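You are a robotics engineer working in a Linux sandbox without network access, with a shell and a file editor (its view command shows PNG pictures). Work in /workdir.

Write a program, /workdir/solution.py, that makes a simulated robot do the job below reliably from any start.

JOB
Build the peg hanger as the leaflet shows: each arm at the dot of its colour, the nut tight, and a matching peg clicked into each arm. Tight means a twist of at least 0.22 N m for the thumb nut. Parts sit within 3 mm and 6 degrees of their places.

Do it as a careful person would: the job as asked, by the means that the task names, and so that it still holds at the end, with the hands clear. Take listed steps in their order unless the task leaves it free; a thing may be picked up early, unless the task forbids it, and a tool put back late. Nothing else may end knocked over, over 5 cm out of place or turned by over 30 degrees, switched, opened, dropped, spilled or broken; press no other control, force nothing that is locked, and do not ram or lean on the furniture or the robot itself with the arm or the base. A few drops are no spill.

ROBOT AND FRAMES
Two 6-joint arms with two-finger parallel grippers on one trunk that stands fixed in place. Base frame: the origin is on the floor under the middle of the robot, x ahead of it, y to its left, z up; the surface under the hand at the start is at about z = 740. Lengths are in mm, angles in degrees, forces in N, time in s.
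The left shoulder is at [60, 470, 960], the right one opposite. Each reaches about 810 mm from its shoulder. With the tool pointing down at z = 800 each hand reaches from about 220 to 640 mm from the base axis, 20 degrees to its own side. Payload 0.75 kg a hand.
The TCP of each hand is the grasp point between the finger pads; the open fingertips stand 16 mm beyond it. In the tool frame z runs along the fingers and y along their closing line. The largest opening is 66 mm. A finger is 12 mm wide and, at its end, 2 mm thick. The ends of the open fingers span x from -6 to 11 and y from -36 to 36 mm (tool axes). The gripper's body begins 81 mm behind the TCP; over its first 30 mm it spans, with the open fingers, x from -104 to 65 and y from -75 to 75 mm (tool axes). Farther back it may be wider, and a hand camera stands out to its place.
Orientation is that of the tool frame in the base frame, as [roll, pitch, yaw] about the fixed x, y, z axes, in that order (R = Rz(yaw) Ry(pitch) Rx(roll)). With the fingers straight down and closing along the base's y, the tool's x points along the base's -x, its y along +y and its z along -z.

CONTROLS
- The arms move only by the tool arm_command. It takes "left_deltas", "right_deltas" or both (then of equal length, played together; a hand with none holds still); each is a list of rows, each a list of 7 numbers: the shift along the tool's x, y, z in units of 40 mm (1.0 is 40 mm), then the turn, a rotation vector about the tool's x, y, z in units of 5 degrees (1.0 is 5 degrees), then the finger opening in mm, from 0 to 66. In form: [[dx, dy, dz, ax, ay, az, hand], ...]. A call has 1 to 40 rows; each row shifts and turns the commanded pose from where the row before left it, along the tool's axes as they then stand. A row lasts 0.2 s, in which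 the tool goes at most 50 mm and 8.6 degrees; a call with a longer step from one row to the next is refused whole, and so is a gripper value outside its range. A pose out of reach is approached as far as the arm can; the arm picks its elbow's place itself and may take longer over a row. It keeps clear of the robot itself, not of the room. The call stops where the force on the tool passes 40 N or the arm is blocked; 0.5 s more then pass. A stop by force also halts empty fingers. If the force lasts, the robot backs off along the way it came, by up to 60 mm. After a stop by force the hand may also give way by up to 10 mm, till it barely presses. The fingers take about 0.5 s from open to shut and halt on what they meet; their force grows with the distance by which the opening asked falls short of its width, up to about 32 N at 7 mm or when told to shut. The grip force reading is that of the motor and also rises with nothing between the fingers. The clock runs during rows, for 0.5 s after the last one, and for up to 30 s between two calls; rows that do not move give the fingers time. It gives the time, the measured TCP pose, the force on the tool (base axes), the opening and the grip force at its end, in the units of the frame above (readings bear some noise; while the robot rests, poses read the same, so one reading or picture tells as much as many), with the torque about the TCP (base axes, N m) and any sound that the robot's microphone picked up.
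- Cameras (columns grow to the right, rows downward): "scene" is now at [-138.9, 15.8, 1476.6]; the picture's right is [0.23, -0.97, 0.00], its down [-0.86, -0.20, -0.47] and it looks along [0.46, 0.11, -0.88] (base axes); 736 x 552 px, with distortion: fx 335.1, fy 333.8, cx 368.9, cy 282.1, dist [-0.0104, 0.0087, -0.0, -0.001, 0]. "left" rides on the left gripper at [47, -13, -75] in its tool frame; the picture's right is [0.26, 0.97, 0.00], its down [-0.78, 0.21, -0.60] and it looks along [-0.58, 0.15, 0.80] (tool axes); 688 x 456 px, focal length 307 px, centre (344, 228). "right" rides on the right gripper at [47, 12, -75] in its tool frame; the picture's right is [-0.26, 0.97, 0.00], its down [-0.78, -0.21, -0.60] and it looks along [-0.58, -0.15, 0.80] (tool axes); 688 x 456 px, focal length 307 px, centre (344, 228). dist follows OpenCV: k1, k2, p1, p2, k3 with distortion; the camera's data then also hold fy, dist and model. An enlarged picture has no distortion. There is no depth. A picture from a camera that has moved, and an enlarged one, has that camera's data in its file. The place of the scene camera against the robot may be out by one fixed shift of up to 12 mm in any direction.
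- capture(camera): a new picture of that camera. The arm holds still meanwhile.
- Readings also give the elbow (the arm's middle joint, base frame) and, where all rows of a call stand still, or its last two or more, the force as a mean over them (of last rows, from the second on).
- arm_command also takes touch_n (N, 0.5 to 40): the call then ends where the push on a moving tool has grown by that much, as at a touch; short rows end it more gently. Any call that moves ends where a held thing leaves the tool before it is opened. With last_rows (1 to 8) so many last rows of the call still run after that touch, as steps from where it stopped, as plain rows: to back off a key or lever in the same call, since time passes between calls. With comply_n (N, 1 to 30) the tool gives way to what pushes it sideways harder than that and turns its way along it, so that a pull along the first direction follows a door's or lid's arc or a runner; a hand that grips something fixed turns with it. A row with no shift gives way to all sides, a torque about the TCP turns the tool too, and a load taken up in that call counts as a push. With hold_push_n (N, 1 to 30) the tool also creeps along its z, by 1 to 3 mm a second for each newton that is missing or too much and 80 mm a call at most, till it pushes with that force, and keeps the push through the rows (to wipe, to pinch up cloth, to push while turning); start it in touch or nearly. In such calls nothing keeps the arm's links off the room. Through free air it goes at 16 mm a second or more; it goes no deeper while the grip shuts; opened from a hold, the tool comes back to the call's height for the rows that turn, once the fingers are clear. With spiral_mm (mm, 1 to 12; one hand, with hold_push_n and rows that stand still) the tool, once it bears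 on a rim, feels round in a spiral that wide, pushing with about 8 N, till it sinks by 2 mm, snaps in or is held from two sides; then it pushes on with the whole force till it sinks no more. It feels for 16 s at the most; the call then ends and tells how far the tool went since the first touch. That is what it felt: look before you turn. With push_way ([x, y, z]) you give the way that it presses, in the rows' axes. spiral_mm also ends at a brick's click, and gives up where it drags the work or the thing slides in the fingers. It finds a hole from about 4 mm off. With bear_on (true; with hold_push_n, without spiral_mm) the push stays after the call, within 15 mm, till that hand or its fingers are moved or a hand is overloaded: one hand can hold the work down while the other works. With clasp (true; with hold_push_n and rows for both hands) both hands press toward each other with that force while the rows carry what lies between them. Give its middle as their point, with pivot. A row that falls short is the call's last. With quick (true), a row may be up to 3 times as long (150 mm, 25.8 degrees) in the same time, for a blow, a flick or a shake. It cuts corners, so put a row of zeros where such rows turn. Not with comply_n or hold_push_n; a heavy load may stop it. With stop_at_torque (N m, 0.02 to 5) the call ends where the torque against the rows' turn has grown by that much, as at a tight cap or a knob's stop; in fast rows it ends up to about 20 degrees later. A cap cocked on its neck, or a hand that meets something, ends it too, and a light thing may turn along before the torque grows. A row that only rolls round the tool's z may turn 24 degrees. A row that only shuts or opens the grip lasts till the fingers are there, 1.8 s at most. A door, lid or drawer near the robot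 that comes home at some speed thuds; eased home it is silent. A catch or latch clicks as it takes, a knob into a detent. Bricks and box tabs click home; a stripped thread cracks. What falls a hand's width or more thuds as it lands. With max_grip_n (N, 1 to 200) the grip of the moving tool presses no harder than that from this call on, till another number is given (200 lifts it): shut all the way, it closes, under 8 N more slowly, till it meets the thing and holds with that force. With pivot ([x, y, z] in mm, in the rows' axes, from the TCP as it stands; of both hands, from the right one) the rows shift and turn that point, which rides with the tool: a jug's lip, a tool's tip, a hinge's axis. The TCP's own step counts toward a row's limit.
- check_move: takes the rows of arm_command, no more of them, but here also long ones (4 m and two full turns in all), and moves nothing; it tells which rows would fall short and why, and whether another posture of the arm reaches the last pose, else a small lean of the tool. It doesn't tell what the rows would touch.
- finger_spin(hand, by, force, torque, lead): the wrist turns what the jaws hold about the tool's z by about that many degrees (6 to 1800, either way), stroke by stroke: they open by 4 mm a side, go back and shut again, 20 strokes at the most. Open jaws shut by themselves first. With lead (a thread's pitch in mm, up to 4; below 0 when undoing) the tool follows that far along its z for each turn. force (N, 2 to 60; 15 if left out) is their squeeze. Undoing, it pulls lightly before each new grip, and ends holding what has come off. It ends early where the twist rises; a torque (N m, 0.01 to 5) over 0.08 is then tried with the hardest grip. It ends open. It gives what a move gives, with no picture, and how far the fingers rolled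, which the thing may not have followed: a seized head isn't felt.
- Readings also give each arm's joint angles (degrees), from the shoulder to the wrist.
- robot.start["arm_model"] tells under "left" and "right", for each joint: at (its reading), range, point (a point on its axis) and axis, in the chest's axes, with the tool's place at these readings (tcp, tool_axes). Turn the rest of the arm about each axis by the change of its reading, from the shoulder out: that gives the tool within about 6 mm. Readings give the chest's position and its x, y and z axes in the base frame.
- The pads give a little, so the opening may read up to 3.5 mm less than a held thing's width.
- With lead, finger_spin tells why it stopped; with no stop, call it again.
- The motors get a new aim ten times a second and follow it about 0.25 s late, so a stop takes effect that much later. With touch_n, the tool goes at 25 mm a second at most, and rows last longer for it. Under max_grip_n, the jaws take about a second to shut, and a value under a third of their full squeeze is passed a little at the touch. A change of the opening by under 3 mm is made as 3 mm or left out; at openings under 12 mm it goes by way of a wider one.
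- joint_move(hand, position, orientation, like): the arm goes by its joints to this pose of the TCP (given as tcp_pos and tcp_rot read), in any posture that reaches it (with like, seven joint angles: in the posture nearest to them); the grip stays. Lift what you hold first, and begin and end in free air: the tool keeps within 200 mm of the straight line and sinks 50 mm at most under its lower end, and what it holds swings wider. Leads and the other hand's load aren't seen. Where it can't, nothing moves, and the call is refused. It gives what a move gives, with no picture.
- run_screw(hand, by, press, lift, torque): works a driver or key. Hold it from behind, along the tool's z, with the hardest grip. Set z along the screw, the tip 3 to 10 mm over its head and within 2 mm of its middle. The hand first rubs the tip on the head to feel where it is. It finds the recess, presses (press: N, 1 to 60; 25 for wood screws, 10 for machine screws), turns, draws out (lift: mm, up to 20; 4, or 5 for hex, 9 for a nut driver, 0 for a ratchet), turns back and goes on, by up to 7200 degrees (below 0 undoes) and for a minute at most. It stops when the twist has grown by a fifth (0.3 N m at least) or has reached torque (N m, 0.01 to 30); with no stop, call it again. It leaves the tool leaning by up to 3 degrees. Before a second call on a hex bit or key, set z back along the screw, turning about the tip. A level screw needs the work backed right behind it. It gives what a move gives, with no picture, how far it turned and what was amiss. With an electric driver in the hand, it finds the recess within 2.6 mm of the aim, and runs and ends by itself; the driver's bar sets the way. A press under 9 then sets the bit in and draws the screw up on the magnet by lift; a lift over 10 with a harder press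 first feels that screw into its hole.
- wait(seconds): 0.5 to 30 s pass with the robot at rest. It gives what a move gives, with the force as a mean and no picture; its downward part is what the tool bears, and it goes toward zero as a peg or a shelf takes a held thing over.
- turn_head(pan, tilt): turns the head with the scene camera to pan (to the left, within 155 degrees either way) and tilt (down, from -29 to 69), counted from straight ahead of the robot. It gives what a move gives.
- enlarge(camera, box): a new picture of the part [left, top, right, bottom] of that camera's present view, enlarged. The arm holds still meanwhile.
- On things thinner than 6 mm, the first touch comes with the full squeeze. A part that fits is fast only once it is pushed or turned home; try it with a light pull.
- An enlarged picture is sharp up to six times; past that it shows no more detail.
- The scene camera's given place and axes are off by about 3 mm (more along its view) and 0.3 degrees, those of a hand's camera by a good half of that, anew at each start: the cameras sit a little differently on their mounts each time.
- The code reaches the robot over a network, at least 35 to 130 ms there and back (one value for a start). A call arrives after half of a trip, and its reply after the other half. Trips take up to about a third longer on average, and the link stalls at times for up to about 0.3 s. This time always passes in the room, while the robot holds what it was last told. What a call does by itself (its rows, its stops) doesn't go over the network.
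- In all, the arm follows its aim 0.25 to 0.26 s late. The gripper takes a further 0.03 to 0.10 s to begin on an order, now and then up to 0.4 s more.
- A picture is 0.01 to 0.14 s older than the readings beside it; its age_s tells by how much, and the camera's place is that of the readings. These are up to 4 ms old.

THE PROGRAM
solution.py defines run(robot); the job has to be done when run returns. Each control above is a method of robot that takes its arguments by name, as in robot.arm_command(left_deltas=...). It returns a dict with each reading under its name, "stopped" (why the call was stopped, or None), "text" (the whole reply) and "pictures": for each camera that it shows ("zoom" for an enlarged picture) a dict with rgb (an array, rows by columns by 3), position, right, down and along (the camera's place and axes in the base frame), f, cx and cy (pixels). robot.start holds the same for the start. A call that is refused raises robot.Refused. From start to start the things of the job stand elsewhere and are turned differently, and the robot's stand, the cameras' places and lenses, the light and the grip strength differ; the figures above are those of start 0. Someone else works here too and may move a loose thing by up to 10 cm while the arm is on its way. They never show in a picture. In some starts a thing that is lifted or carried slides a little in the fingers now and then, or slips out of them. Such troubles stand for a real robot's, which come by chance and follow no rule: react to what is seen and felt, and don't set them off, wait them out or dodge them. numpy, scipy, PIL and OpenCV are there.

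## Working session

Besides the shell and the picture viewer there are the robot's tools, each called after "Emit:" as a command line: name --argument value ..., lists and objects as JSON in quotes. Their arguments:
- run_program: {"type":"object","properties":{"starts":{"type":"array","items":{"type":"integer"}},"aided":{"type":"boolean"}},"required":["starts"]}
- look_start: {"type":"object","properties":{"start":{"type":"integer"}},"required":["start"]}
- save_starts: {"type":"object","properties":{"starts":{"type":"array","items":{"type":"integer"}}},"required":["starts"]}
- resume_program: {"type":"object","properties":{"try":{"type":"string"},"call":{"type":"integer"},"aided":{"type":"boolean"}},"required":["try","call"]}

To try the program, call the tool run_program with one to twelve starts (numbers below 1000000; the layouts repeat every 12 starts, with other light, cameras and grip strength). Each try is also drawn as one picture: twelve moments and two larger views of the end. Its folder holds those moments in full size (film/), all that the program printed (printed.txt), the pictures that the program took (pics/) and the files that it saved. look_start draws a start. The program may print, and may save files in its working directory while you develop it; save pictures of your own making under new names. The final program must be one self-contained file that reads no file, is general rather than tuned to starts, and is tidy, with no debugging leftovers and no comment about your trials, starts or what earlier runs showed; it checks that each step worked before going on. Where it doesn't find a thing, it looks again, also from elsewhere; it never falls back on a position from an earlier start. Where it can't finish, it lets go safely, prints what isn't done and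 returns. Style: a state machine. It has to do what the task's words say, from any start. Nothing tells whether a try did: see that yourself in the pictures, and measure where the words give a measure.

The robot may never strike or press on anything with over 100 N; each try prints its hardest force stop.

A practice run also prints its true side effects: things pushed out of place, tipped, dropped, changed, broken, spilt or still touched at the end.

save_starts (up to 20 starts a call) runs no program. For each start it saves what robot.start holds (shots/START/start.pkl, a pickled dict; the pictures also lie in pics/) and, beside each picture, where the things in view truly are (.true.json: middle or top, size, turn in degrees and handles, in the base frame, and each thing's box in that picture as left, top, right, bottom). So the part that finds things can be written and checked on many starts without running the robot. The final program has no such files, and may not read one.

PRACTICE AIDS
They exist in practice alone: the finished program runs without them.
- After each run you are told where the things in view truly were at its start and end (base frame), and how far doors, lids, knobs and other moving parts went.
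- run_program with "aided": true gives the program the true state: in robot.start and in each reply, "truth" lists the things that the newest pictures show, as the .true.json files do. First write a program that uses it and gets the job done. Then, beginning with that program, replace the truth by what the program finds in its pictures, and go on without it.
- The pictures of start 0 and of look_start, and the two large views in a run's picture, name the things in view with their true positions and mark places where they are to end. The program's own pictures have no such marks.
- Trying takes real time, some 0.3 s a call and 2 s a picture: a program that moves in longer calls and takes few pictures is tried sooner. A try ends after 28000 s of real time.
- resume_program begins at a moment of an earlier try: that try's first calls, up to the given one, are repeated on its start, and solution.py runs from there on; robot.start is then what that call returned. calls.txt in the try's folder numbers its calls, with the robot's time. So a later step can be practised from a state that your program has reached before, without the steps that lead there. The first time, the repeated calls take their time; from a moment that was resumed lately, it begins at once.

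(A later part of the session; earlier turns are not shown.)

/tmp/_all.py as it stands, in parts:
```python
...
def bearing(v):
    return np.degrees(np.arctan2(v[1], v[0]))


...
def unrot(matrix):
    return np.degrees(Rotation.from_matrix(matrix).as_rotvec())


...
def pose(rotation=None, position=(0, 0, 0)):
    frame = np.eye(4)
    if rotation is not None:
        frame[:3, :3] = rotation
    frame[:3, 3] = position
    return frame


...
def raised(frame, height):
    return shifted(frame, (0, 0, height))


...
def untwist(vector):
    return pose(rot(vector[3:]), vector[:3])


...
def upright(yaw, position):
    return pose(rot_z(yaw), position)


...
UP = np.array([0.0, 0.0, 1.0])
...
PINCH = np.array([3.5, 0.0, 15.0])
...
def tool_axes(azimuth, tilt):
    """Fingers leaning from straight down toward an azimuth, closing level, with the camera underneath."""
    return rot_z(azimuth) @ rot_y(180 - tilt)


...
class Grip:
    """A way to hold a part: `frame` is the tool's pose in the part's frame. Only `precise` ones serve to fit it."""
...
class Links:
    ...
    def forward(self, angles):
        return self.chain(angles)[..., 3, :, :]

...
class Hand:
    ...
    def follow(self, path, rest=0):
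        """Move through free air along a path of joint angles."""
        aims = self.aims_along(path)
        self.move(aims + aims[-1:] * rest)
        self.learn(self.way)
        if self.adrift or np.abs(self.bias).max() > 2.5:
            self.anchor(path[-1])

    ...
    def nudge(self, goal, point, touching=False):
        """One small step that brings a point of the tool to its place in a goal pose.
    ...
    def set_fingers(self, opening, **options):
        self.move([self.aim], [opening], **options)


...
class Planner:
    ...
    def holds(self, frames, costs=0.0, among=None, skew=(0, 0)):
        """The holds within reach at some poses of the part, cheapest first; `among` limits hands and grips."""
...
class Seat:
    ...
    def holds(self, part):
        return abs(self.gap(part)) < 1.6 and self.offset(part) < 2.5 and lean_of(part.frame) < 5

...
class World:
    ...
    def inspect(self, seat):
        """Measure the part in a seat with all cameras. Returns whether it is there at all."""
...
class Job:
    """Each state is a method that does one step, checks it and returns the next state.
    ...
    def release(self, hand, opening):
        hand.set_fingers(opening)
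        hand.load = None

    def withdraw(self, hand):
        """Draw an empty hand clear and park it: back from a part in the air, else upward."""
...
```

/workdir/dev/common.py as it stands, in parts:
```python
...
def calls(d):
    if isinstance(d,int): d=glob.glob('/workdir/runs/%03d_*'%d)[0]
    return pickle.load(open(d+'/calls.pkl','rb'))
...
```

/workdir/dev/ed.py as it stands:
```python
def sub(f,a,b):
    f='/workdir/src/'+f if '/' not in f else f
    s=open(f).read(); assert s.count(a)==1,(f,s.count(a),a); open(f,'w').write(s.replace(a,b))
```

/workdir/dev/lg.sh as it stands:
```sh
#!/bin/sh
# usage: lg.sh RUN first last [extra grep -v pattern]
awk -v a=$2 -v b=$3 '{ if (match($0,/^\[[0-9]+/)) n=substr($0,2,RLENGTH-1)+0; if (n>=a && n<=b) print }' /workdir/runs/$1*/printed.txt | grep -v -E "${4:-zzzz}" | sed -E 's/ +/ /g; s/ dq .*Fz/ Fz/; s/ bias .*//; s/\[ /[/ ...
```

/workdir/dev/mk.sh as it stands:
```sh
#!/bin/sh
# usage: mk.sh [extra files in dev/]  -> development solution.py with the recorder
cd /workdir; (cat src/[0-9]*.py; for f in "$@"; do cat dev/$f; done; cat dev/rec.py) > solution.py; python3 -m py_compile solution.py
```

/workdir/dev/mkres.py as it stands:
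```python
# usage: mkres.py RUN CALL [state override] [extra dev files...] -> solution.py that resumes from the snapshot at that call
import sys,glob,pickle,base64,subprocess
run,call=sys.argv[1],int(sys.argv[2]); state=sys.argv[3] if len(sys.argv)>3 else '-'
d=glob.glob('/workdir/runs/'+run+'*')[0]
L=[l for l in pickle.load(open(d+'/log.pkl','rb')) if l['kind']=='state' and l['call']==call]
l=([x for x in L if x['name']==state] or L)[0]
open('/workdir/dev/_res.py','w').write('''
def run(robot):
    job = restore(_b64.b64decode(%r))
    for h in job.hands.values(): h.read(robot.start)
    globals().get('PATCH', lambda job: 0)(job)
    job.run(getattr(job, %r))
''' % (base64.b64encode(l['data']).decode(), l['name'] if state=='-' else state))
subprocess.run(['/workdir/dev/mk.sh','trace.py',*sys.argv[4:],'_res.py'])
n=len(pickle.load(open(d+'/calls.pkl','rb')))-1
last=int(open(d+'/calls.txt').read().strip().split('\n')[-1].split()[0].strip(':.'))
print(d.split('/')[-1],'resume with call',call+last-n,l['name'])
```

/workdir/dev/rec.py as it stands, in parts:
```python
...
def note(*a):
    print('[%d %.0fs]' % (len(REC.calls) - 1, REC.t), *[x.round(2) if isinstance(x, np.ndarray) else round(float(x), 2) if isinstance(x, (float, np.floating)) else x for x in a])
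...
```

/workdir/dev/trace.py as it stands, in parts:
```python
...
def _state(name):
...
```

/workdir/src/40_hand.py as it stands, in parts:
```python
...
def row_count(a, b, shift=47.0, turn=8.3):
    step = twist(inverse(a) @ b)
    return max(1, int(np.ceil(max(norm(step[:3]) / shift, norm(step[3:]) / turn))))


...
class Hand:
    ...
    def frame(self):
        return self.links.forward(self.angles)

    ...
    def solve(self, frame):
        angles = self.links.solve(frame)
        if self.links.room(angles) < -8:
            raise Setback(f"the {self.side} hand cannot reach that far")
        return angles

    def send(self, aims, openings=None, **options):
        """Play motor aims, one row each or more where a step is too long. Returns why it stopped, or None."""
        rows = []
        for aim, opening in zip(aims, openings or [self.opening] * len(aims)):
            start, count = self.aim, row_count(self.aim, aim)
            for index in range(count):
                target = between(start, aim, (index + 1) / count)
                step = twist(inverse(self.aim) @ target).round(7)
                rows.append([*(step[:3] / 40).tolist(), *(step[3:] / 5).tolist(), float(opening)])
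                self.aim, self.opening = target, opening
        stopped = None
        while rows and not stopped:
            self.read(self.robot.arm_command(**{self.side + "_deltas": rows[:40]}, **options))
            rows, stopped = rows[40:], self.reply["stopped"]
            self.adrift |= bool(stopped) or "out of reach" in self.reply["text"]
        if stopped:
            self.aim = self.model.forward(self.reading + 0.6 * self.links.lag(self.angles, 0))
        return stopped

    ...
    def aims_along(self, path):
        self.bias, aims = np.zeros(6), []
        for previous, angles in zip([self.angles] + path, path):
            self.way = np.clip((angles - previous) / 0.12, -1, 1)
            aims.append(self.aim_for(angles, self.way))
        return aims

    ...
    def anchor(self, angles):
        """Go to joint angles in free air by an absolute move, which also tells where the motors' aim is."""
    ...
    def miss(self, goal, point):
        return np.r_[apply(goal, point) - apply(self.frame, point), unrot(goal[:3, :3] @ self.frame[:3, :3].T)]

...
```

```bash
cd /workdir; sh dev/lg.sh 023 0 400 'fit s dark|fit l dark|fingers|mark'
```

```text
[4 126s] stroke 0 [0. 0.63 -3.49] 34.6 34.6 [-1.38 0.08 -1.32 0.01 0.33 0.31] [0.17 -0.08 0.09] 
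[8 133s] stroke 1 [0.15 -0.91 0.84] 33.9 33.9 [-1.12 0.12 0.97 0.08 0.15 0.33] [0.11 -0.02 0.07] 
[12 140s] stroke 2 [-0.37 -1.25 0.77] 34.6 34.6 [-2.69 1.48 1.14 0.03 0.07 0.4 ] [0.16 -0.02 0.09] 
[16 147s] stroke 3 [-0.62 -0.94 1.17] 34.3 33.9 [-2.31 0.96 1.84 0.12 0.33 0.41] [0.12 0.05 0.1 ] 
[18 147s] fit s+l teal 336 0.46 28 [-1.2 0.45 -0.7 1.07 -0.36 -1.82]
[18 147s] gap 8.91 0.46
[22 154s] stroke 4 [-0.75 -1.44 0.97] 34.6 34.6 [-2.26 1.06 1.68 0.17 0.15 0.46] [0.14 0.02 0.1 ] 
[26 161s] stroke 5 [-0.61 -1.1 1.35] 33.9 33.9 [-1.88 0.85 1.86 0.02 0.21 0.34] [0.07 0.03 0.12] 
[30 169s] stroke 6 [-1.26 -1.69 0.05] 34.6 34.6 [-2.96 0.5 0.83 0.15 0.21 0.38] [0.14 0.02 0.11] 
[34 176s] stroke 7 [-1.21 -0.76 1.27] 33.9 33.9 [-2.17 1.09 1.82 -0.13 0.31 0.33] [0.09 0.05 0.13] 
[36 176s] fit s+l teal 336 0.49 32 [-1.34 0.35 -0.74 0.5 -1.61 0.82]
[36 176s] gap 8.17 0.49
[40 184s] stroke 8 [-0.92 -0.77 0.18] 34.6 34.6 [-1.97 -0.52 0.56 0.03 0.2 0.42] [0.22 -0.03 0.07] 
[44 191s] stroke 9 [-1.44 -0.97 1.57] 34.3 34.3 [-2.35 -0.63 1.35 -0.05 0.07 0.38] [0.16 0.03 0.15] 
[48 198s] stroke 10 [-1.63 -1.19 2.22] 34.6 34.6 [-2.75 -0.21 2.55 0.02 0.18 0.09] [0.11 -0.05 0.09] 
[52 206s] stroke 11 [-1.92 -1.57 2.32] 34.6 34.6 [-3.28 -0.51 2.59 0.06 0.12 0.45] [0.12 -0.03 0.12] 
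[54 206s] fit s+l teal 336 0.45 29 [-0.01 0.12 -0.99 -0.13 0.79 12.72]
[54 206s] gap 7.18 0.45
[58 213s] stroke 12 [-2.58 -0.79 1.8 ] 34.3 34.3 [-3.27 0.65 1.7 -0.02 0.25 0.12] [0.17 0.03 0.06] 
[62 220s] stroke 13 [-2.05 -1.39 1.88] 34.6 34.6 [-3.54 0.08 2.36 0.03 0.11 0.39] [0.18 0.03 0.12] 
[66 228s] stroke 14 [-2.62 -1.37 2.42] 33.9 33.9 [-4.03 -0.06 2.61 0.2 0.25 0.24] [0.22 -0.05 0.1 ] 
[70 234s] stroke 15 [-2.5 -1.54 1.37] 35.0 35.0 [-4.27 -0.59 2.41 0.17 0.14 0.08] [0.24 -0.06 0.1 ] 
[72 234s] fit s+l teal 336 0.53 30 [-0.49 0.26 0.33 0.15 0.2 10.51]
[72 234s] gap 7.51 0.53
[76 242s] stroke 16 [-2.99 -2.25 1.65] 33.9 33.9 [-3.58 -0.31 1.75 0. 0.23 0.1 ] [0.16 -0.04 0.09] 
[80 248s] stroke 17 [-3.04 -2.14 1.85] 34.6 34.6 [-4.48 -0.37 2.26 0.18 0.1 0. ] [0.18 0.03 0.09] 
[84 255s] stroke 18 [-2.19 -1.25 1.88] 33.9 33.9 [-3.69 -0.68 2.9 0.3 -0.06 0.01] [0.2 0.01 0.12] 
[88 262s] stroke 19 [-2.56 -2.41 2.52] 33.6 33.6 [-5.37 -0.3 2.74 -0.03 0.12 0.1 ] [0.21 0.04 0.14] 
[90 262s] fit s+l teal 336 0.54 33 [-1.06 0.44 -1.22 -0.62 -0.51 -1.49]
[90 262s] gap 6.29 0.54
[94 269s] stroke 20 [-3.02 -1.8 2.76] 34.6 34.6 [-4.47 -1.4 3.42 0.01 0.33 0.31] [0.14 0.04 0.1 ] 
[98 276s] stroke 21 [-3.16 -2.62 3.8 ] 33.9 33.9 [-4.35 -0.86 4.12 -0.04 0.06 0.12] [0.13 -0.05 0.12] 
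[102 283s] stroke 22 [-2.83 -2.63 3.48] 34.6 34.6 [-4.91 -0.83 4.28 -0.03 0.06 0.09] [0.12 0.02 0.1 ] 
[106 290s] stroke 23 [-4.04 -2.43 3.19] 33.6 33.6 [-4.77 -1.03 3.19 -0.02 0.1 0.12] [0.08 -0.03 0.1 ] 
[108 290s] fit s+l teal 336 0.6 37 [-0.94 0.12 -1.1 0.33 0.25 -14.99]
[108 290s] gap 5.19 0.6
[112 297s] stroke 24 [-4.57 -2.14 3.53] 34.6 34.6 [-5.54 -1.25 3.21 0.25 0.13 0.09] [0.19 0.01 0.12] 
[116 305s] stroke 25 [-4.13 -2.34 3.9 ] 33.6 33.6 [-5.5 -1.04 4.18 0.26 0.1 0.03] [0.21 0.06 0.15] 
[120 313s] stroke 26 [-4.94 -2.37 3.11] 34.6 34.6 [-5.53 -0.81 2.87 -0.11 0.37 0.23] [0.19 0.02 0.05] 
[124 320s] stroke 27 [-3.74 -1.5 3.97] 33.6 33.6 [-4.78 -1.16 4.18 0.06 0.2 0.2 ] [0.21 -0.02 0.13] 
[126 320s] fit s+l teal 336 0.61 37 [-0.19 0.11 -0.23 -0.55 0.35 -6.47]
[126 320s] gap 4.96 0.61
[130 327s] stroke 28 [-3.91 -2.28 3.55] 34.6 34.6 [-5.88 -1.2 4.12 0.2 0.06 0.1 ] [0.21 -0.02 0.15] 
[134 334s] stroke 29 [-4.64 -3.46 4.54] 33.6 33.6 [-6.25 -1.59 3.68 -0.11 -0.05 -0.1 ] [0.16 0.01 0.19] 
[138 341s] stroke 30 [-4.38 -1.95 4.34] 31.5 31.5 [-6.52 -0.71 3.17 -0.05 0.08 0.01] [0.24 0.03 0.07] 
[142 348s] stroke 31 [-3.94 -3.06 3.74] 33.6 33.6 [-5.21 -1.12 3.42 0.28 0.04 -0.14] [0.25 -0.08 0.13] 
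[144 348s] fit s+l teal 336 0.69 40 [-0.98 0.37 -0.71 -1.23 0.22 -8.47]
[144 348s] gap 4.25 0.69
[148 356s] stroke 32 [-4.68 -1.7 4.45] 30.8 29.7 [-6. 1.35 10.72 0.66 -0.05 -0.18] [0.32 0.19 0.11] 
[152 363s] stroke 33 [-5.4 -3.04 3.92] 33.9 33.9 [-6.65 -0.72 2.58 -0.07 0.18 -0.02] [0.2 0.11 0.12] 
[156 369s] stroke 34 [-4.68 -2.67 4.46] 30.8 29.7 [-6.9 1.37 9.7 0.76 -0.22 -0.53] [0.32 0.21 0.12] 
[160 377s] stroke 35 [-4.31 -1.93 4.03] 33.6 33.6 [-6.06 -0.46 4.31 0.15 -0.12 -0.04] [0.21 0.09 0.11] 
[162 377s] fit s+l teal 336 0.75 48 [-0.55 0.11 -0.77 -0. 0.2 -13.06]
[162 377s] gap 3.47 0.75
[166 384s] stroke 36 [-4.76 -3.29 4.34] 30.4 29.7 [-7.68 0.05 8.92 0.7 -0.14 -0.04] [0.3 0.01 0.12] 
[170 391s] stroke 37 [-4.51 -2.17 3.33] 33.6 33.6 [-6.25 -1.48 3.27 0.16 -0.03 0.11] [0.28 0. 0.11] 
[174 398s] stroke 38 [-4.87 -2.57 3.52] 31.1 31.5 [-7.47 -0.66 3.12 -0.05 0.12 0. ] [0.19 0.08 0.11] 
[178 405s] stroke 39 [-4.45 -3.46 4.6 ] 30.8 29.7 [-6.19 0.2 9.37 0.68 -0.21 -0.03] [0.26 0.04 0.09] 
[180 405s] fit s+l teal 336 0.72 49 [1.31 -0.46 -0.91 -0.31 1.26 3.65]
[180 405s] gap 2.56 0.72
[184 412s] stroke 40 [-5.09 -2.93 4.58] 33.6 33.6 [-6.23 -1.53 3.64 0.02 0.02 -0.2 ] [0.21 0.03 0.1 ] 
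[188 420s] stroke 41 [-4.55 -2.25 5.42] 30.4 29.7 [-6.32 0.4 9.44 0.74 -0.11 -0.33] [0.32 0.19 0.11] 
[192 427s] stroke 42 [-5.11 -2.66 4.86] 33.6 33.6 [-6.34 -1.39 3.66 0.08 -0.01 0.18] [0.23 -0.06 0.11] 
[196 433s] stroke 43 [-4.78 -2.76 4.91] 30.4 29.7 [-7.36 1.06 9.45 0.78 -0.33 -0.25] [0.35 0.13 0.08] 
[198 433s] fit s+l teal 336 0.73 54 [1.37 -0.51 0.21 -0.61 2.42 2.91]
[198 433s] gap 2.76 0.73
[202 441s] stroke 44 [-4.71 -2.35 4.82] 30.4 29.7 [-7.14 0.24 8.25 0.77 -0.16 -0.1 ] [0.3 0.14 0.09] 
[206 449s] stroke 45 [-4.51 -3.14 5.56] 29.7 0.0 [-1.34 -4.07 9.97 -0.04 -0.51 -0.18] [0.1 -0.07 0.1 ] stopped in row 6 (right hand): the held thing left the tool; the co
[208 449s] fit s+l teal 336 0.46 37 [-0.68 0.19 -1.27 1.4 0.19 -2.18]
[208 449s] gap 1.5 0.46
real time 828
```

```bash
cd /workdir/dev; cat > a6.py <<'E'
from common import *
for run in ('022','023'):
    C=calls(glob.glob('/workdir/runs/'+run+'*')[0])
    print(C[5][1])
    def rd(r): return pose(Rotation.from_euler('xyz',r['right_tcp_rot'],degrees=True).as_matrix(),r['right_tcp_pos'])
    I=[i for i,c in enumerate(C) if c[0]=='arm_command' and len(c[1]['right_deltas'])==7]
    a,b=I[3],I[28]
    print('measured',rd(C[b][2])[:3,3]-rd(C[a][2])[:3,3],unrot(rd(C[b][2])[:3,:3]@rd(C[a][2])[:3,:3].T))
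    for dec in (9,4,3,2):
        F=rd(C[a][2]);F0=F
        for c in C[a+1:b+1]:
            if c[0]=='arm_command':
                for r in c[1]['right_deltas']:
                    r=np.round(r,dec); F=F@untwist(np.r_[r[:3]*40,r[3:6]*5])
        print(dec,F[:3,3]-F0[:3,3],unrot(F[:3,:3]@F0[:3,:3].T))
E
python3 a6.py; grep -n "arm_command" ../runs/023_start3/calls.txt | sed -n '60,64p' | cut -c1-250
```

```text
{'right_deltas': [[0.0, 0.0, 0.0, 0.0, 0.0, 0.0, 0.0]]}
measured [ 3.2  1.8 -3.4] [-0.09 -0.21 -0.1 ]
9 [-0.  0. -0.] [ 0. -0.  0.]
4 [ 0.12  0.   -0.14] [0.   0.   0.01]
3 [ 1.17 -0.08  0.74] [0.01 0.14 0.1 ]
2 [ 5.73 -5.2  -4.12] [ 0.26 -0.73 -0.12]
{'right_deltas': [[0.0, 0.0, 0.0, 0.0, 0.0, 0.0, 46.0]]}
measured [-7.3 -1.9 -0.4] [ 0.   -0.25 -0.2 ]
9 [-3.27  0.12 -3.96] [0.02 0.01 0.01]
4 [-3.29  0.09 -3.97] [0.02 0.   0.01]
3 [-3.78 -0.51 -3.68] [ 0.01 -0.02  0.02]
2 [0.77 4.35 1.88] [-0.2   0.12 -0.04]
97:97 136.8 s arm_command
98:98 137.8 s arm_command
99:99 140.0 s arm_command
100:100 141.8 s arm_command
101:101 143.8 s arm_command
```

```bash
cd /workdir; grep -B1 joint_move runs/020_start0/calls.txt | tr '\n' ';' | cut -c1-700; echo; sh dev/lg.sh 020_start0 25 312 | grep -A1 "== take" | grep follow | cut -c1-80; cd dev; cat > a7.py <<'E'
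from common import *
# test: commanded pose rounded after each call / row
def rd(r): return pose(Rotation.from_euler('xyz',r['right_tcp_rot'],degrees=True).as_matrix(),r['right_tcp_pos'])
for run in ('022','023'):
    C=calls(glob.glob('/workdir/runs/'+run+'*')[0])
    I=[i for i,c in enumerate(C) if c[0]=='arm_command' and len(c[1]['right_deltas'])==7]
    P=np.array([rd(C[i][2])[:3,3] for i in I]); print(run, (P[::6]-P[0]).round(1).tolist())
    print(np.array(C[I[5]][1]['right_deltas']).round(4).tolist()[:3])
E
python3 a7.py
```

```text
1 2.7 s joint_move;2 4.8 s joint_move;--;80 112.8 s arm_command;81 113.6 s joint_move;--;165 209.5 s arm_command;166 210.3 s joint_move;--;355 462.1 s arm_command;356 463.0 s joint_move;--;380 501.9 s arm_command;381 502.7 s joint_move;

[32 54s] follow 10 [-1.81 2.22 -2.62 0.49 -0.1 0.02]
[58 86s] follow 23 [-1.88 -0.27 -0.41 -0.07 0.36 -0.09]
[86 122s] follow 17 [0.95 2.03 1.62 -0.02 -0.18 0.12]
[116 153s] follow 9 [-3.55 0.16 -2.61 -0.02 0.5 0.08]
[143 184s] follow 27 [-1.36 0.35 -1.23 -0.25 0.43 0.06]
[171 219s] follow 13 [-0.86 0.2 -0.15 -0.19 -0.19 0.13]
[185 244s] follow 14 [-1.09 -5.35 -2.38 -0.79 0.16 -0.23]
[210 272s] follow 11 [-7.47 2.49 -2.02 0.05 0.64 0.11]
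[224 295s] follow 16 [-2.96 -4.69 -3.06 -0.38 0.47 -0.02]
[249 322s] follow 19 [-0.74 3.13 0.76 0.02 0.35 -0.06]
[275 350s] follow 10 [-2.44 -3.81 0.14 -0.49 0.49 0.11]
[286 369s] follow 15 [-0.76 2.49 -0.14 0.29 0.07 0.14]
[311 396s] follow 14 [-2.76 -3.69 -2.69 -0.37 0.55 -0.06]
022 [[0.0, 0.0, 0.0], [0.4, 0.8, -0.5], [-0.4, 2.0, 0.0], [0.4, 1.9, -1.6], [0.9, 1.8, -1.3], [0.8, 2.6, -2.5], [2.0, 3.8, -3.4], [2.2, 4.8, -3.4], [2.3, 4.6, -3.8], [3.0, 4.1, -5.5], [3.3, 5.0, -5.3], [3.7, 5.3, -5.8]]
[[-0.2216, -0.1177, -0.3637, -1.1305, -0.3059, -1.0453, 46.0], [0.0084, -0.0055, 0.007, -1.0146, -0.0231, -1.1431, 46.0], [0.002, -0.0029, 0.0018, -1.0203, -0.0298, -1.1443, 46.0]]
023 [[0.0, 0.0, 0.0], [0.3, 0.8, -0.3], [-2.4, -0.7, -1.4], [-3.7, -1.4, -0.5], [-4.3, -0.7, -1.4], [-5.8, -1.3, -1.8], [-5.8, -0.8, -3.7], [-6.1, -1.4, -3.0]]
[[-0.3005, -0.0816, -0.3298, -1.1347, -0.2919, -1.0237, 46.0], [0.0145, -0.0055, 0.0078, -1.0288, -0.0077, -1.1419, 46.0], [0.006, 0.0061, 0.0021, -1.0545, -0.021, -1.1447, 46.0]]
```

```bash
cd /workdir/dev; python3 - <<'E'
from ed import sub
sub('40_hand.py','start, count = self.aim, row_count(self.aim, aim)','start, count = self.aim, 1 if options.get("quick") else row_count(self.aim, aim)')
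E
cat > x7.py <<'E'

def turning(self, hand, azimuth, tilt, gap):
    return upright(azimuth, self.seat.frame[:3, 3] + gap * UP) @ Grip((1, 0, 10), tool_axes(0, tilt), 0, 0).frame
def exp(self):
    hold, seat, part = self.holds[1], self.seat, self.part
    hand = hold.hand
    gap = 2.0
    self.release(hand, 52)
    a0 = bearing(seat.frame[:3, 3] - hand.links.shoulder)
    hand.anchor(hand.solve(turning(self, hand, a0 - 22.5, 42, gap)))
    note(-hand.miss(turning(self, hand, a0 - 22.5, 42, gap), PINCH))
    for n in range(14):
        path = [hand.solve(turning(self, hand, a0 + a, 42, gap)) for a in np.linspace(22.5, -22.5, 4)]
        aims = hand.aims_along(path[-1:] * 2 + path[-2::-1] + path[:1] * 3 + path[1:])
        aims = [raised(a, 0.05 * (i % 2)) for i, a in enumerate(aims)]
        st = hand.send(aims, [52] * 6 + [0] * 5, quick=True)
        note('stroke', n, hand.width, -hand.miss(hand.links.forward(path[-1]), PINCH), hand.angles - path[-1], hand.moment, hand.reply['right_finger_force'], hand.reply.get('heard') or '', st or '')
        gap = max(0, gap - 0.19)
        if n % 2: self.mark()
        if st: break
    self.release(hand, 52)
    self.withdraw(hand)
    self.world.loose.remove(part); seat.part = part
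    self.world.inspect(seat)
def mark(self):
    return None
Job.exp = exp; Job.mark = mark
_state('mark')
VERBOSE = 0
E
python3 mkres.py 023_start3 198 exp x7.py
```

```text
023_start3 resume with call 285 mark
```

Emit:
resume_program --try "023_start3" --call 285

```text
start 3: the program ran to its end; ended at 491 s after 21 calls; force stops 0; side effects: none; picture: runs/024_start3/film.png
truly, at the start (base frame, mm): hanger arm middle [583.0, 184.0, 749.0], turned -2.0 degrees; hanger arm middle [361.0, 14.0, 749.0], turned 28.0 degrees; hanger arm middle [269.0, 269.0, 749.0], turned -166.0 degrees; hanger arm middle [495.0, 293.0, 749.0], turned -5.0 degrees; hanger arm middle [459.0, 234.0, 749.0], turned 1.0 degrees; hanger arm middle [742.0, 320.0, 749.0], turned -141.0 degrees; hanger arm middle [522.0, 95.0, 749.0], turned -24.0 degrees; hanger arm middle [366.0, 127.0, 749.0], turned 8.0 degrees; clamping disc middle [371.0, -255.0, 744.0], turned 102.0 degrees; swivel peg middle [536.0, -281.0, 785.0], turned -89.0 degrees; swivel peg middle [593.0, -328.0, 785.0], turned -89.0 degrees; swivel peg middle [534.0, -185.0, 785.0], turned -89.0 degrees; swivel peg middle [591.0, -232.0, 785.0], turned -89.0 degrees; swivel peg middle [590.0, -184.0, 785.0], turned -89.0 degrees; swivel peg middle [535.0, -233.0, 785.0], turned -89.0 degrees; swivel peg middle [592.0, -280.0, 785.0], turned -89.0 degrees
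truly, at the end (base frame, mm): hanger arm middle [583.0, 184.0, 749.0], turned -2.0 degrees; hanger arm middle [361.0, 14.0, 749.0], turned 28.0 degrees; hanger arm middle [269.0, 269.0, 749.0], turned -166.0 degrees; hanger arm middle [495.0, 293.0, 749.0], turned -5.0 degrees; hanger arm middle [459.0, 234.0, 749.0], turned 1.0 degrees; hanger arm middle [742.0, 320.0, 749.0], turned -141.0 degrees; hanger arm middle [522.0, 95.0, 749.0], turned -24.0 degrees; hanger arm middle [366.0, 127.0, 749.0], turned 8.0 degrees; clamping disc middle [519.0, -50.0, 837.0], turned 153.0 degrees; swivel peg middle [536.0, -281.0, 785.0], turned -89.0 degrees; swivel peg middle [593.0, -328.0, 785.0], turned -89.0 degrees; swivel peg middle [534.0, -185.0, 785.0], turned -89.0 degrees; swivel peg middle [591.0, -232.0, 785.0], turned -89.0 degrees; swivel peg middle [590.0, -184.0, 785.0], turned -89.0 degrees; swivel peg middle [535.0, -233.0, 785.0], turned -89.0 degrees; swivel peg middle [592.0, -280.0, 785.0], turned -89.0 degrees
[1 435s]    fingers 52 51.4 [-0.04 -0.11  0.09 -0.05 -0.01 -0.1 ]
[2 436s] [-2.06 -0.83  9.55  0.61 -0.51 -0.15]
[3 439s] stroke 0 33.9 [-1.6   1.39  4.31  0.03 -0.07  0.62] [ 0.1  -0.56  0.16  0.69 -0.03 -1.11] [-0.02  0.01  0.09] 31.0  
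[4 443s] stroke 1 33.9 [-1.68  0.78  5.03  0.24  0.05  0.7 ] [-0.03 -0.78  0.39  1.1  -0.29 -1.46] [-0.02 -0.05  0.07] 31.1  
[4 443s] == mark
[5 446s] stroke 2 33.9 [-1.78  0.95  5.5   0.18 -0.21  0.4 ] [ 0.14 -0.77  0.39  0.25 -0.06 -0.47] [0.08 0.09 0.12] 31.4  
[6 449s] stroke 3 33.6 [-0.29  0.85  7.73  0.16 -0.1   0.61] [-0.07 -0.83 -0.02  1.29  0.12 -1.81] [-0.07 -0.01  0.09] 31.2  
[6 449s] == mark
[7 452s] stroke 4 33.9 [-2.49  1.06  4.46  0.04 -0.05  0.55] [ 0.16 -0.71  0.41  0.53 -0.04 -0.83] [0.1  0.04 0.18] 31.0  
[8 456s] stroke 5 34.3 [-1.58  1.77  5.49  0.42 -0.14  0.9 ] [-0.01 -0.8   0.46  0.84 -0.62 -1.28] [ 0.17 -0.01  0.29] 31.4  
[8 456s] == mark
[9 459s] stroke 6 33.9 [-3.66  1.85  3.86 -0.31 -0.29  1.68] [ 0.17 -0.84  0.84  0.49 -0.7  -1.8 ] [0.25 0.01 0.59] 30.6  
[10 462s] stroke 7 33.9 [-1.38  1.43  5.8   0.27 -0.42  1.08] [-0.   -0.87  0.65  0.29 -0.77 -1.05] [ 0.19 -0.04  0.36] 30.7  
[10 462s] == mark
[11 465s] stroke 8 34.6 [ 0.03  1.28  5.19  0.03 -0.19  1.08] [-0.14 -0.57  0.06  1.13 -0.37 -2.08] [ 0.14 -0.02  0.3 ] 31.2  
[12 468s] stroke 9 34.6 [-0.    1.14  5.49  0.08 -0.21  1.06] [-0.15 -0.64  0.14  1.07 -0.42 -1.99] [ 0.17 -0.2   0.36] 31.1  
[12 468s] == mark
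[13 473s] stroke 10 34.6 [-1.1   1.29  4.98  0.34 -0.46  1.12] [-0.05 -0.82  0.75  0.08 -1.01 -0.85] [ 0.06 -0.13  0.21] 31.0  
[14 477s] stroke 11 34.6 [-0.34  1.99  5.38  0.41 -0.19  0.96] [-0.1  -0.63  0.18  0.99 -0.63 -1.58] [ 0.02 -0.05  0.19] 30.9  
[14 477s] == mark
[15 481s] stroke 12 34.6 [-2.26  1.16  2.81 -0.59 -0.2   1.78] [ 0.02 -0.6   0.5   0.91 -0.53 -2.56] [0.27 0.02 0.79] 30.9  
[16 484s] stroke 13 34.6 [-1.36  1.03  3.24 -0.4  -0.33  1.85] [-0.1  -0.63  0.58  0.79 -0.85 -2.48] [ 0.21 -0.02  0.73] 30.8  
[16 484s] == mark
[17 486s]    fingers 52 52.5 [-0.26  0.15 -0.04 -0.35 -0.13 -0.07]
[19 490s]    fit s dark 192 0.65 75 [-0.49  1.31  0.    0.01 -0.03  0.32]
[20 490s]    fit l dark 192 0.24 29 [-0.65  2.61 -0.06 -0.09 -0.12 -0.  ]
[21 490s]    fit r dark 192 0.8 100 [ 0.58  1.16 -0.46  0.13  0.13 -0.  ]
[21 490s]    fit s+l+r teal 336 0.71 179 [ 0.16 -0.41  0.86  0.54  0.69 16.09]
[21 490s]    inspected True teal nut gap 0.86 off 0.44 turn [ 0.24  0.89 62.95]
real time 151
```

```bash
cd /workdir; grep -v mark runs/024_start3/printed.txt | sed -E 's/ +/ /g' | cut -c1-220
```

```text
[1 435s] fingers 52 51.4 [-0.04 -0.11 0.09 -0.05 -0.01 -0.1 ]
[2 436s] [-2.06 -0.83 9.55 0.61 -0.51 -0.15]
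[3 439s] stroke 0 33.9 [-1.6 1.39 4.31 0.03 -0.07 0.62] [ 0.1 -0.56 0.16 0.69 -0.03 -1.11] [-0.02 0.01 0.09] 31.0 
[4 443s] stroke 1 33.9 [-1.68 0.78 5.03 0.24 0.05 0.7 ] [-0.03 -0.78 0.39 1.1 -0.29 -1.46] [-0.02 -0.05 0.07] 31.1 
[5 446s] stroke 2 33.9 [-1.78 0.95 5.5 0.18 -0.21 0.4 ] [ 0.14 -0.77 0.39 0.25 -0.06 -0.47] [0.08 0.09 0.12] 31.4 
[6 449s] stroke 3 33.6 [-0.29 0.85 7.73 0.16 -0.1 0.61] [-0.07 -0.83 -0.02 1.29 0.12 -1.81] [-0.07 -0.01 0.09] 31.2 
[7 452s] stroke 4 33.9 [-2.49 1.06 4.46 0.04 -0.05 0.55] [ 0.16 -0.71 0.41 0.53 -0.04 -0.83] [0.1 0.04 0.18] 31.0 
[8 456s] stroke 5 34.3 [-1.58 1.77 5.49 0.42 -0.14 0.9 ] [-0.01 -0.8 0.46 0.84 -0.62 -1.28] [ 0.17 -0.01 0.29] 31.4 
[9 459s] stroke 6 33.9 [-3.66 1.85 3.86 -0.31 -0.29 1.68] [ 0.17 -0.84 0.84 0.49 -0.7 -1.8 ] [0.25 0.01 0.59] 30.6 
[10 462s] stroke 7 33.9 [-1.38 1.43 5.8 0.27 -0.42 1.08] [-0. -0.87 0.65 0.29 -0.77 -1.05] [ 0.19 -0.04 0.36] 30.7 
[11 465s] stroke 8 34.6 [ 0.03 1.28 5.19 0.03 -0.19 1.08] [-0.14 -0.57 0.06 1.13 -0.37 -2.08] [ 0.14 -0.02 0.3 ] 31.2 
[12 468s] stroke 9 34.6 [-0. 1.14 5.49 0.08 -0.21 1.06] [-0.15 -0.64 0.14 1.07 -0.42 -1.99] [ 0.17 -0.2 0.36] 31.1 
[13 473s] stroke 10 34.6 [-1.1 1.29 4.98 0.34 -0.46 1.12] [-0.05 -0.82 0.75 0.08 -1.01 -0.85] [ 0.06 -0.13 0.21] 31.0 
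[14 477s] stroke 11 34.6 [-0.34 1.99 5.38 0.41 -0.19 0.96] [-0.1 -0.63 0.18 0.99 -0.63 -1.58] [ 0.02 -0.05 0.19] 30.9 
[15 481s] stroke 12 34.6 [-2.26 1.16 2.81 -0.59 -0.2 1.78] [ 0.02 -0.6 0.5 0.91 -0.53 -2.56] [0.27 0.02 0.79] 30.9 
[16 484s] stroke 13 34.6 [-1.36 1.03 3.24 -0.4 -0.33 1.85] [-0.1 -0.63 0.58 0.79 -0.85 -2.48] [ 0.21 -0.02 0.73] 30.8 
[17 486s] fingers 52 52.5 [-0.26 0.15 -0.04 -0.35 -0.13 -0.07]
[19 490s] fit s dark 192 0.65 75 [-0.49 1.31 0. 0.01 -0.03 0.32]
[20 490s] fit l dark 192 0.24 29 [-0.65 2.61 -0.06 -0.09 -0.12 -0. ]
[21 490s] fit r dark 192 0.8 100 [ 0.58 1.16 -0.46 0.13 0.13 -0. ]
[21 490s] fit s+l+r teal 336 0.71 179 [ 0.16 -0.41 0.86 0.54 0.69 16.09]
[21 490s] inspected True teal nut gap 0.86 off 0.44 turn [ 0.24 0.89 62.95]
real time 151
```

```bash
cd /workdir/dev; cat > x8.py <<'E'

def turning(self, hand, azimuth, tilt, gap):
    return upright(azimuth, self.seat.frame[:3, 3] + gap * UP) @ Grip((1, 0, 10), tool_axes(0, tilt), 0, 0).frame
def exp(self):
    hold, seat, part = self.holds[1], self.seat, self.part
    hand = hold.hand
    gap = 0.0
    a0 = bearing(seat.frame[:3, 3] - hand.links.shoulder)
    for n in range(7):
        self.release(hand, 50)
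        path = [hand.solve(turning(self, hand, a0 + a, 42, gap)) for a in np.linspace(22.5, -22.5, 7)]
        hand.follow(path[-2::-1], 1)
        e0 = -hand.miss(hand.links.forward(path[0]), PINCH)
        hand.nudge(hand.links.forward(path[0]), PINCH)
        e1 = -hand.miss(hand.links.forward(path[0]), PINCH)
        if n == 0:
            for o in (34, 31, 28): hand.set_fingers(o); note(o, hand.width, hand.reply['right_finger_force'])
        hand.set_fingers(0)
        rows = []
        for q, aim in zip(path[1:], hand.aims_along(path[1:])):
            st = hand.send([aim])
            rows.append('%.2f/%.1f/%.1f%s' % (hand.moment[2], -hand.miss(hand.links.forward(q), PINCH)[5], hand.width, hand.reply.get('heard') or ''))
        note('stroke', n, e0[:3], e1[:3], *rows)
    self.release(hand, 52)
Job.exp = exp
VERBOSE = 0
E
python3 mkres.py 024_start3 4 exp x8.py
```

```text
024_start3 resume with call 289 mark
```

Emit:
resume_program --try "024_start3" --call 289

```text
start 3: the program ran to its end; ended at 522 s after 75 calls; force stops 0; side effects: none; picture: runs/025_start3/film.png
truly, at the start (base frame, mm): hanger arm middle [583.0, 184.0, 749.0], turned -2.0 degrees; hanger arm middle [361.0, 14.0, 749.0], turned 28.0 degrees; hanger arm middle [269.0, 269.0, 749.0], turned -166.0 degrees; hanger arm middle [495.0, 293.0, 749.0], turned -5.0 degrees; hanger arm middle [459.0, 234.0, 749.0], turned 1.0 degrees; hanger arm middle [742.0, 320.0, 749.0], turned -141.0 degrees; hanger arm middle [522.0, 95.0, 749.0], turned -24.0 degrees; hanger arm middle [366.0, 127.0, 749.0], turned 8.0 degrees; clamping disc middle [371.0, -255.0, 744.0], turned 102.0 degrees; swivel peg middle [536.0, -281.0, 785.0], turned -89.0 degrees;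 swivel peg middle [593.0, -328.0, 785.0], turned -89.0 degrees; swivel peg middle [534.0, -185.0, 785.0], turned -89.0 degrees; swivel peg middle [591.0, -232.0, 785.0], turned -89.0 degrees; swivel peg middle [590.0, -184.0, 785.0], turned -89.0 degrees; swivel peg middle [535.0, -233.0, 785.0], turned -89.0 degrees; swivel peg middle [592.0, -280.0, 785.0], turned -89.0 degrees
truly, at the end (base frame, mm): hanger arm middle [583.0, 184.0, 749.0], turned -2.0 degrees; hanger arm middle [361.0, 14.0, 749.0], turned 28.0 degrees; hanger arm middle [269.0, 269.0, 749.0], turned -166.0 degrees; hanger arm middle [495.0, 293.0, 749.0], turned -5.0 degrees; hanger arm middle [459.0, 234.0, 749.0], turned 1.0 degrees; hanger arm middle [742.0, 320.0, 749.0], turned -141.0 degrees; hanger arm middle [522.0, 95.0, 749.0], turned -24.0 degrees; hanger arm middle [366.0, 127.0, 749.0], turned 8.0 degrees; clamping disc middle [519.0, -50.0, 837.0], turned 119.0 degrees; swivel peg middle [536.0, -281.0, 785.0], turned -89.0 degrees; swivel peg middle [591.0, -232.0, 785.0], turned -89.0 degrees; swivel peg middle [590.0, -184.0, 785.0], turned -89.0 degrees; swivel peg middle [535.0, -233.0, 785.0], turned -89.0 degrees; swivel peg middle [537.0, -329.0, 785.0], turned -89.0 degrees; thumb nut middle [520.0, -50.0, 851.0], turned -141.0 degrees; hanger hub middle [520.0, -50.0, 805.0], turned -92.0 degrees
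[1 444s]    fingers 50 49.7 [-0.41  0.12 -0.24 -0.42 -0.08 -0.05]
[4 448s]    fingers 34 35.3 [-0.03  0.1   0.12  0.07  0.08 -0.03]
[4 448s] 34 35.3 4.5
[5 449s]    fingers 31 34.6 [ 0.36  0.38  0.42  0.11 -0.27  0.23]
[5 449s] 31 34.6 20.2
[6 450s]    fingers 28 34.6 [ 0.21  0.06 -0.12  0.07  0.05  0.06]
[6 450s] 28 34.6 30.5
[7 451s]    fingers 0 34.6 [-0.06  0.17 -0.19  0.    0.02  0.01]
[13 456s] stroke 0 [-0.44 -1.8   0.1 ] [-0.4   0.81  0.65] 0.11/0.4/34.6 0.06/0.3/34.6 0.00/0.0/34.6 0.01/0.1/34.6 0.10/0.1/34.6 0.12/0.2/34.6
[14 457s]    fingers 50 49.7 [-0.18 -0.26 -0.11 -0.21  0.03 -0.05]
[17 462s]    fingers 0 34.3 [0.53 1.46 0.56 0.05 0.21 0.25]
[23 466s] stroke 1 [-0.96 -1.9   1.27] [-0.53  1.12  1.11] 0.16/0.2/34.3 0.07/-0.0/34.3 -0.03/-0.0/34.3 0.07/0.1/34.3 0.10/0.3/34.3 0.12/0.4/34.3
[24 468s]    fingers 50 50.0 [-0.17 -0.03 -0.15 -0.15  0.05 -0.04]
[27 472s]    fingers 0 34.6 [-0.09  1.22  0.39  0.16 -0.2   0.19]
[33 477s] stroke 2 [-1.01 -1.14  2.09] [ 0.78 -0.24 -0.95] 0.10/0.0/34.6 0.07/0.2/34.6 0.01/0.0/34.6 0.05/-0.0/34.6 0.07/0.2/34.6 0.11/0.3/34.6
[34 479s]    fingers 50 49.7 [-0.12  0.01 -0.16 -0.16  0.02 -0.06]
[37 482s]    fingers 0 34.3 [-0.38  0.28  0.39 -0.11  0.13  0.2 ]
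[43 487s] stroke 3 [-0.68 -1.    2.28] [-0.01 -0.39 -0.67] 0.15/0.3/34.3 0.31/0.7/34.3 0.48/0.9/34.3 0.66/1.1/33.9 0.85/1.5/33.9 1.00/2.2/33.9
[44 489s]    fingers 50 50.0 [-0.19  0.16 -0.03 -0.38 -0.06  0.28]
[48 494s]    fingers 0 34.3 [-0.15  0.2  -0.38  0.07  0.02 -0.18]
[54 499s] stroke 4 [ 1.77 -0.59  1.79] [-0.41 -0.14 -0.56] 0.50/0.6/33.9 0.80/1.6/33.9 0.69/1.4/34.6 0.48/1.0/33.6 0.74/1.8/33.6 0.24/0.5/31.1
[55 501s]    fingers 50 50.0 [-0.78 -0.46 -0.54 -0.27  0.24  0.01]
[58 505s]    fingers 0 34.6 [ 0.48  0.47  0.43  0.24 -0.19  0.24]
[64 510s] stroke 5 [-1.19 -1.39  0.15] [ 0.04 -0.3   0.06] 0.43/0.4/33.9 0.72/1.5/33.9 0.62/1.2/34.3 0.44/1.0/33.6 0.78/1.9/33.2 0.23/0.8/31.5
[65 512s]    fingers 50 50.4 [-0.18  0.1   0.19 -0.17 -0.05 -0.14]
[68 516s]    fingers 0 34.6 [ 0.43 -0.13  0.03 -0.12  0.02 -0.2 ]
[74 520s] stroke 6 [ 0.08 -1.07  0.59] [-0.76  1.01  0.56] 0.46/0.4/34.3 0.89/1.7/33.9 0.52/1.5/34.6 0.41/1.0/34.6 0.39/0.6/33.9 0.76/1.8/33.9
[75 522s]    fingers 52 51.8 [-0.09 -0.05 -0.03 -0.21  0.02  0.01]
real time 213
```

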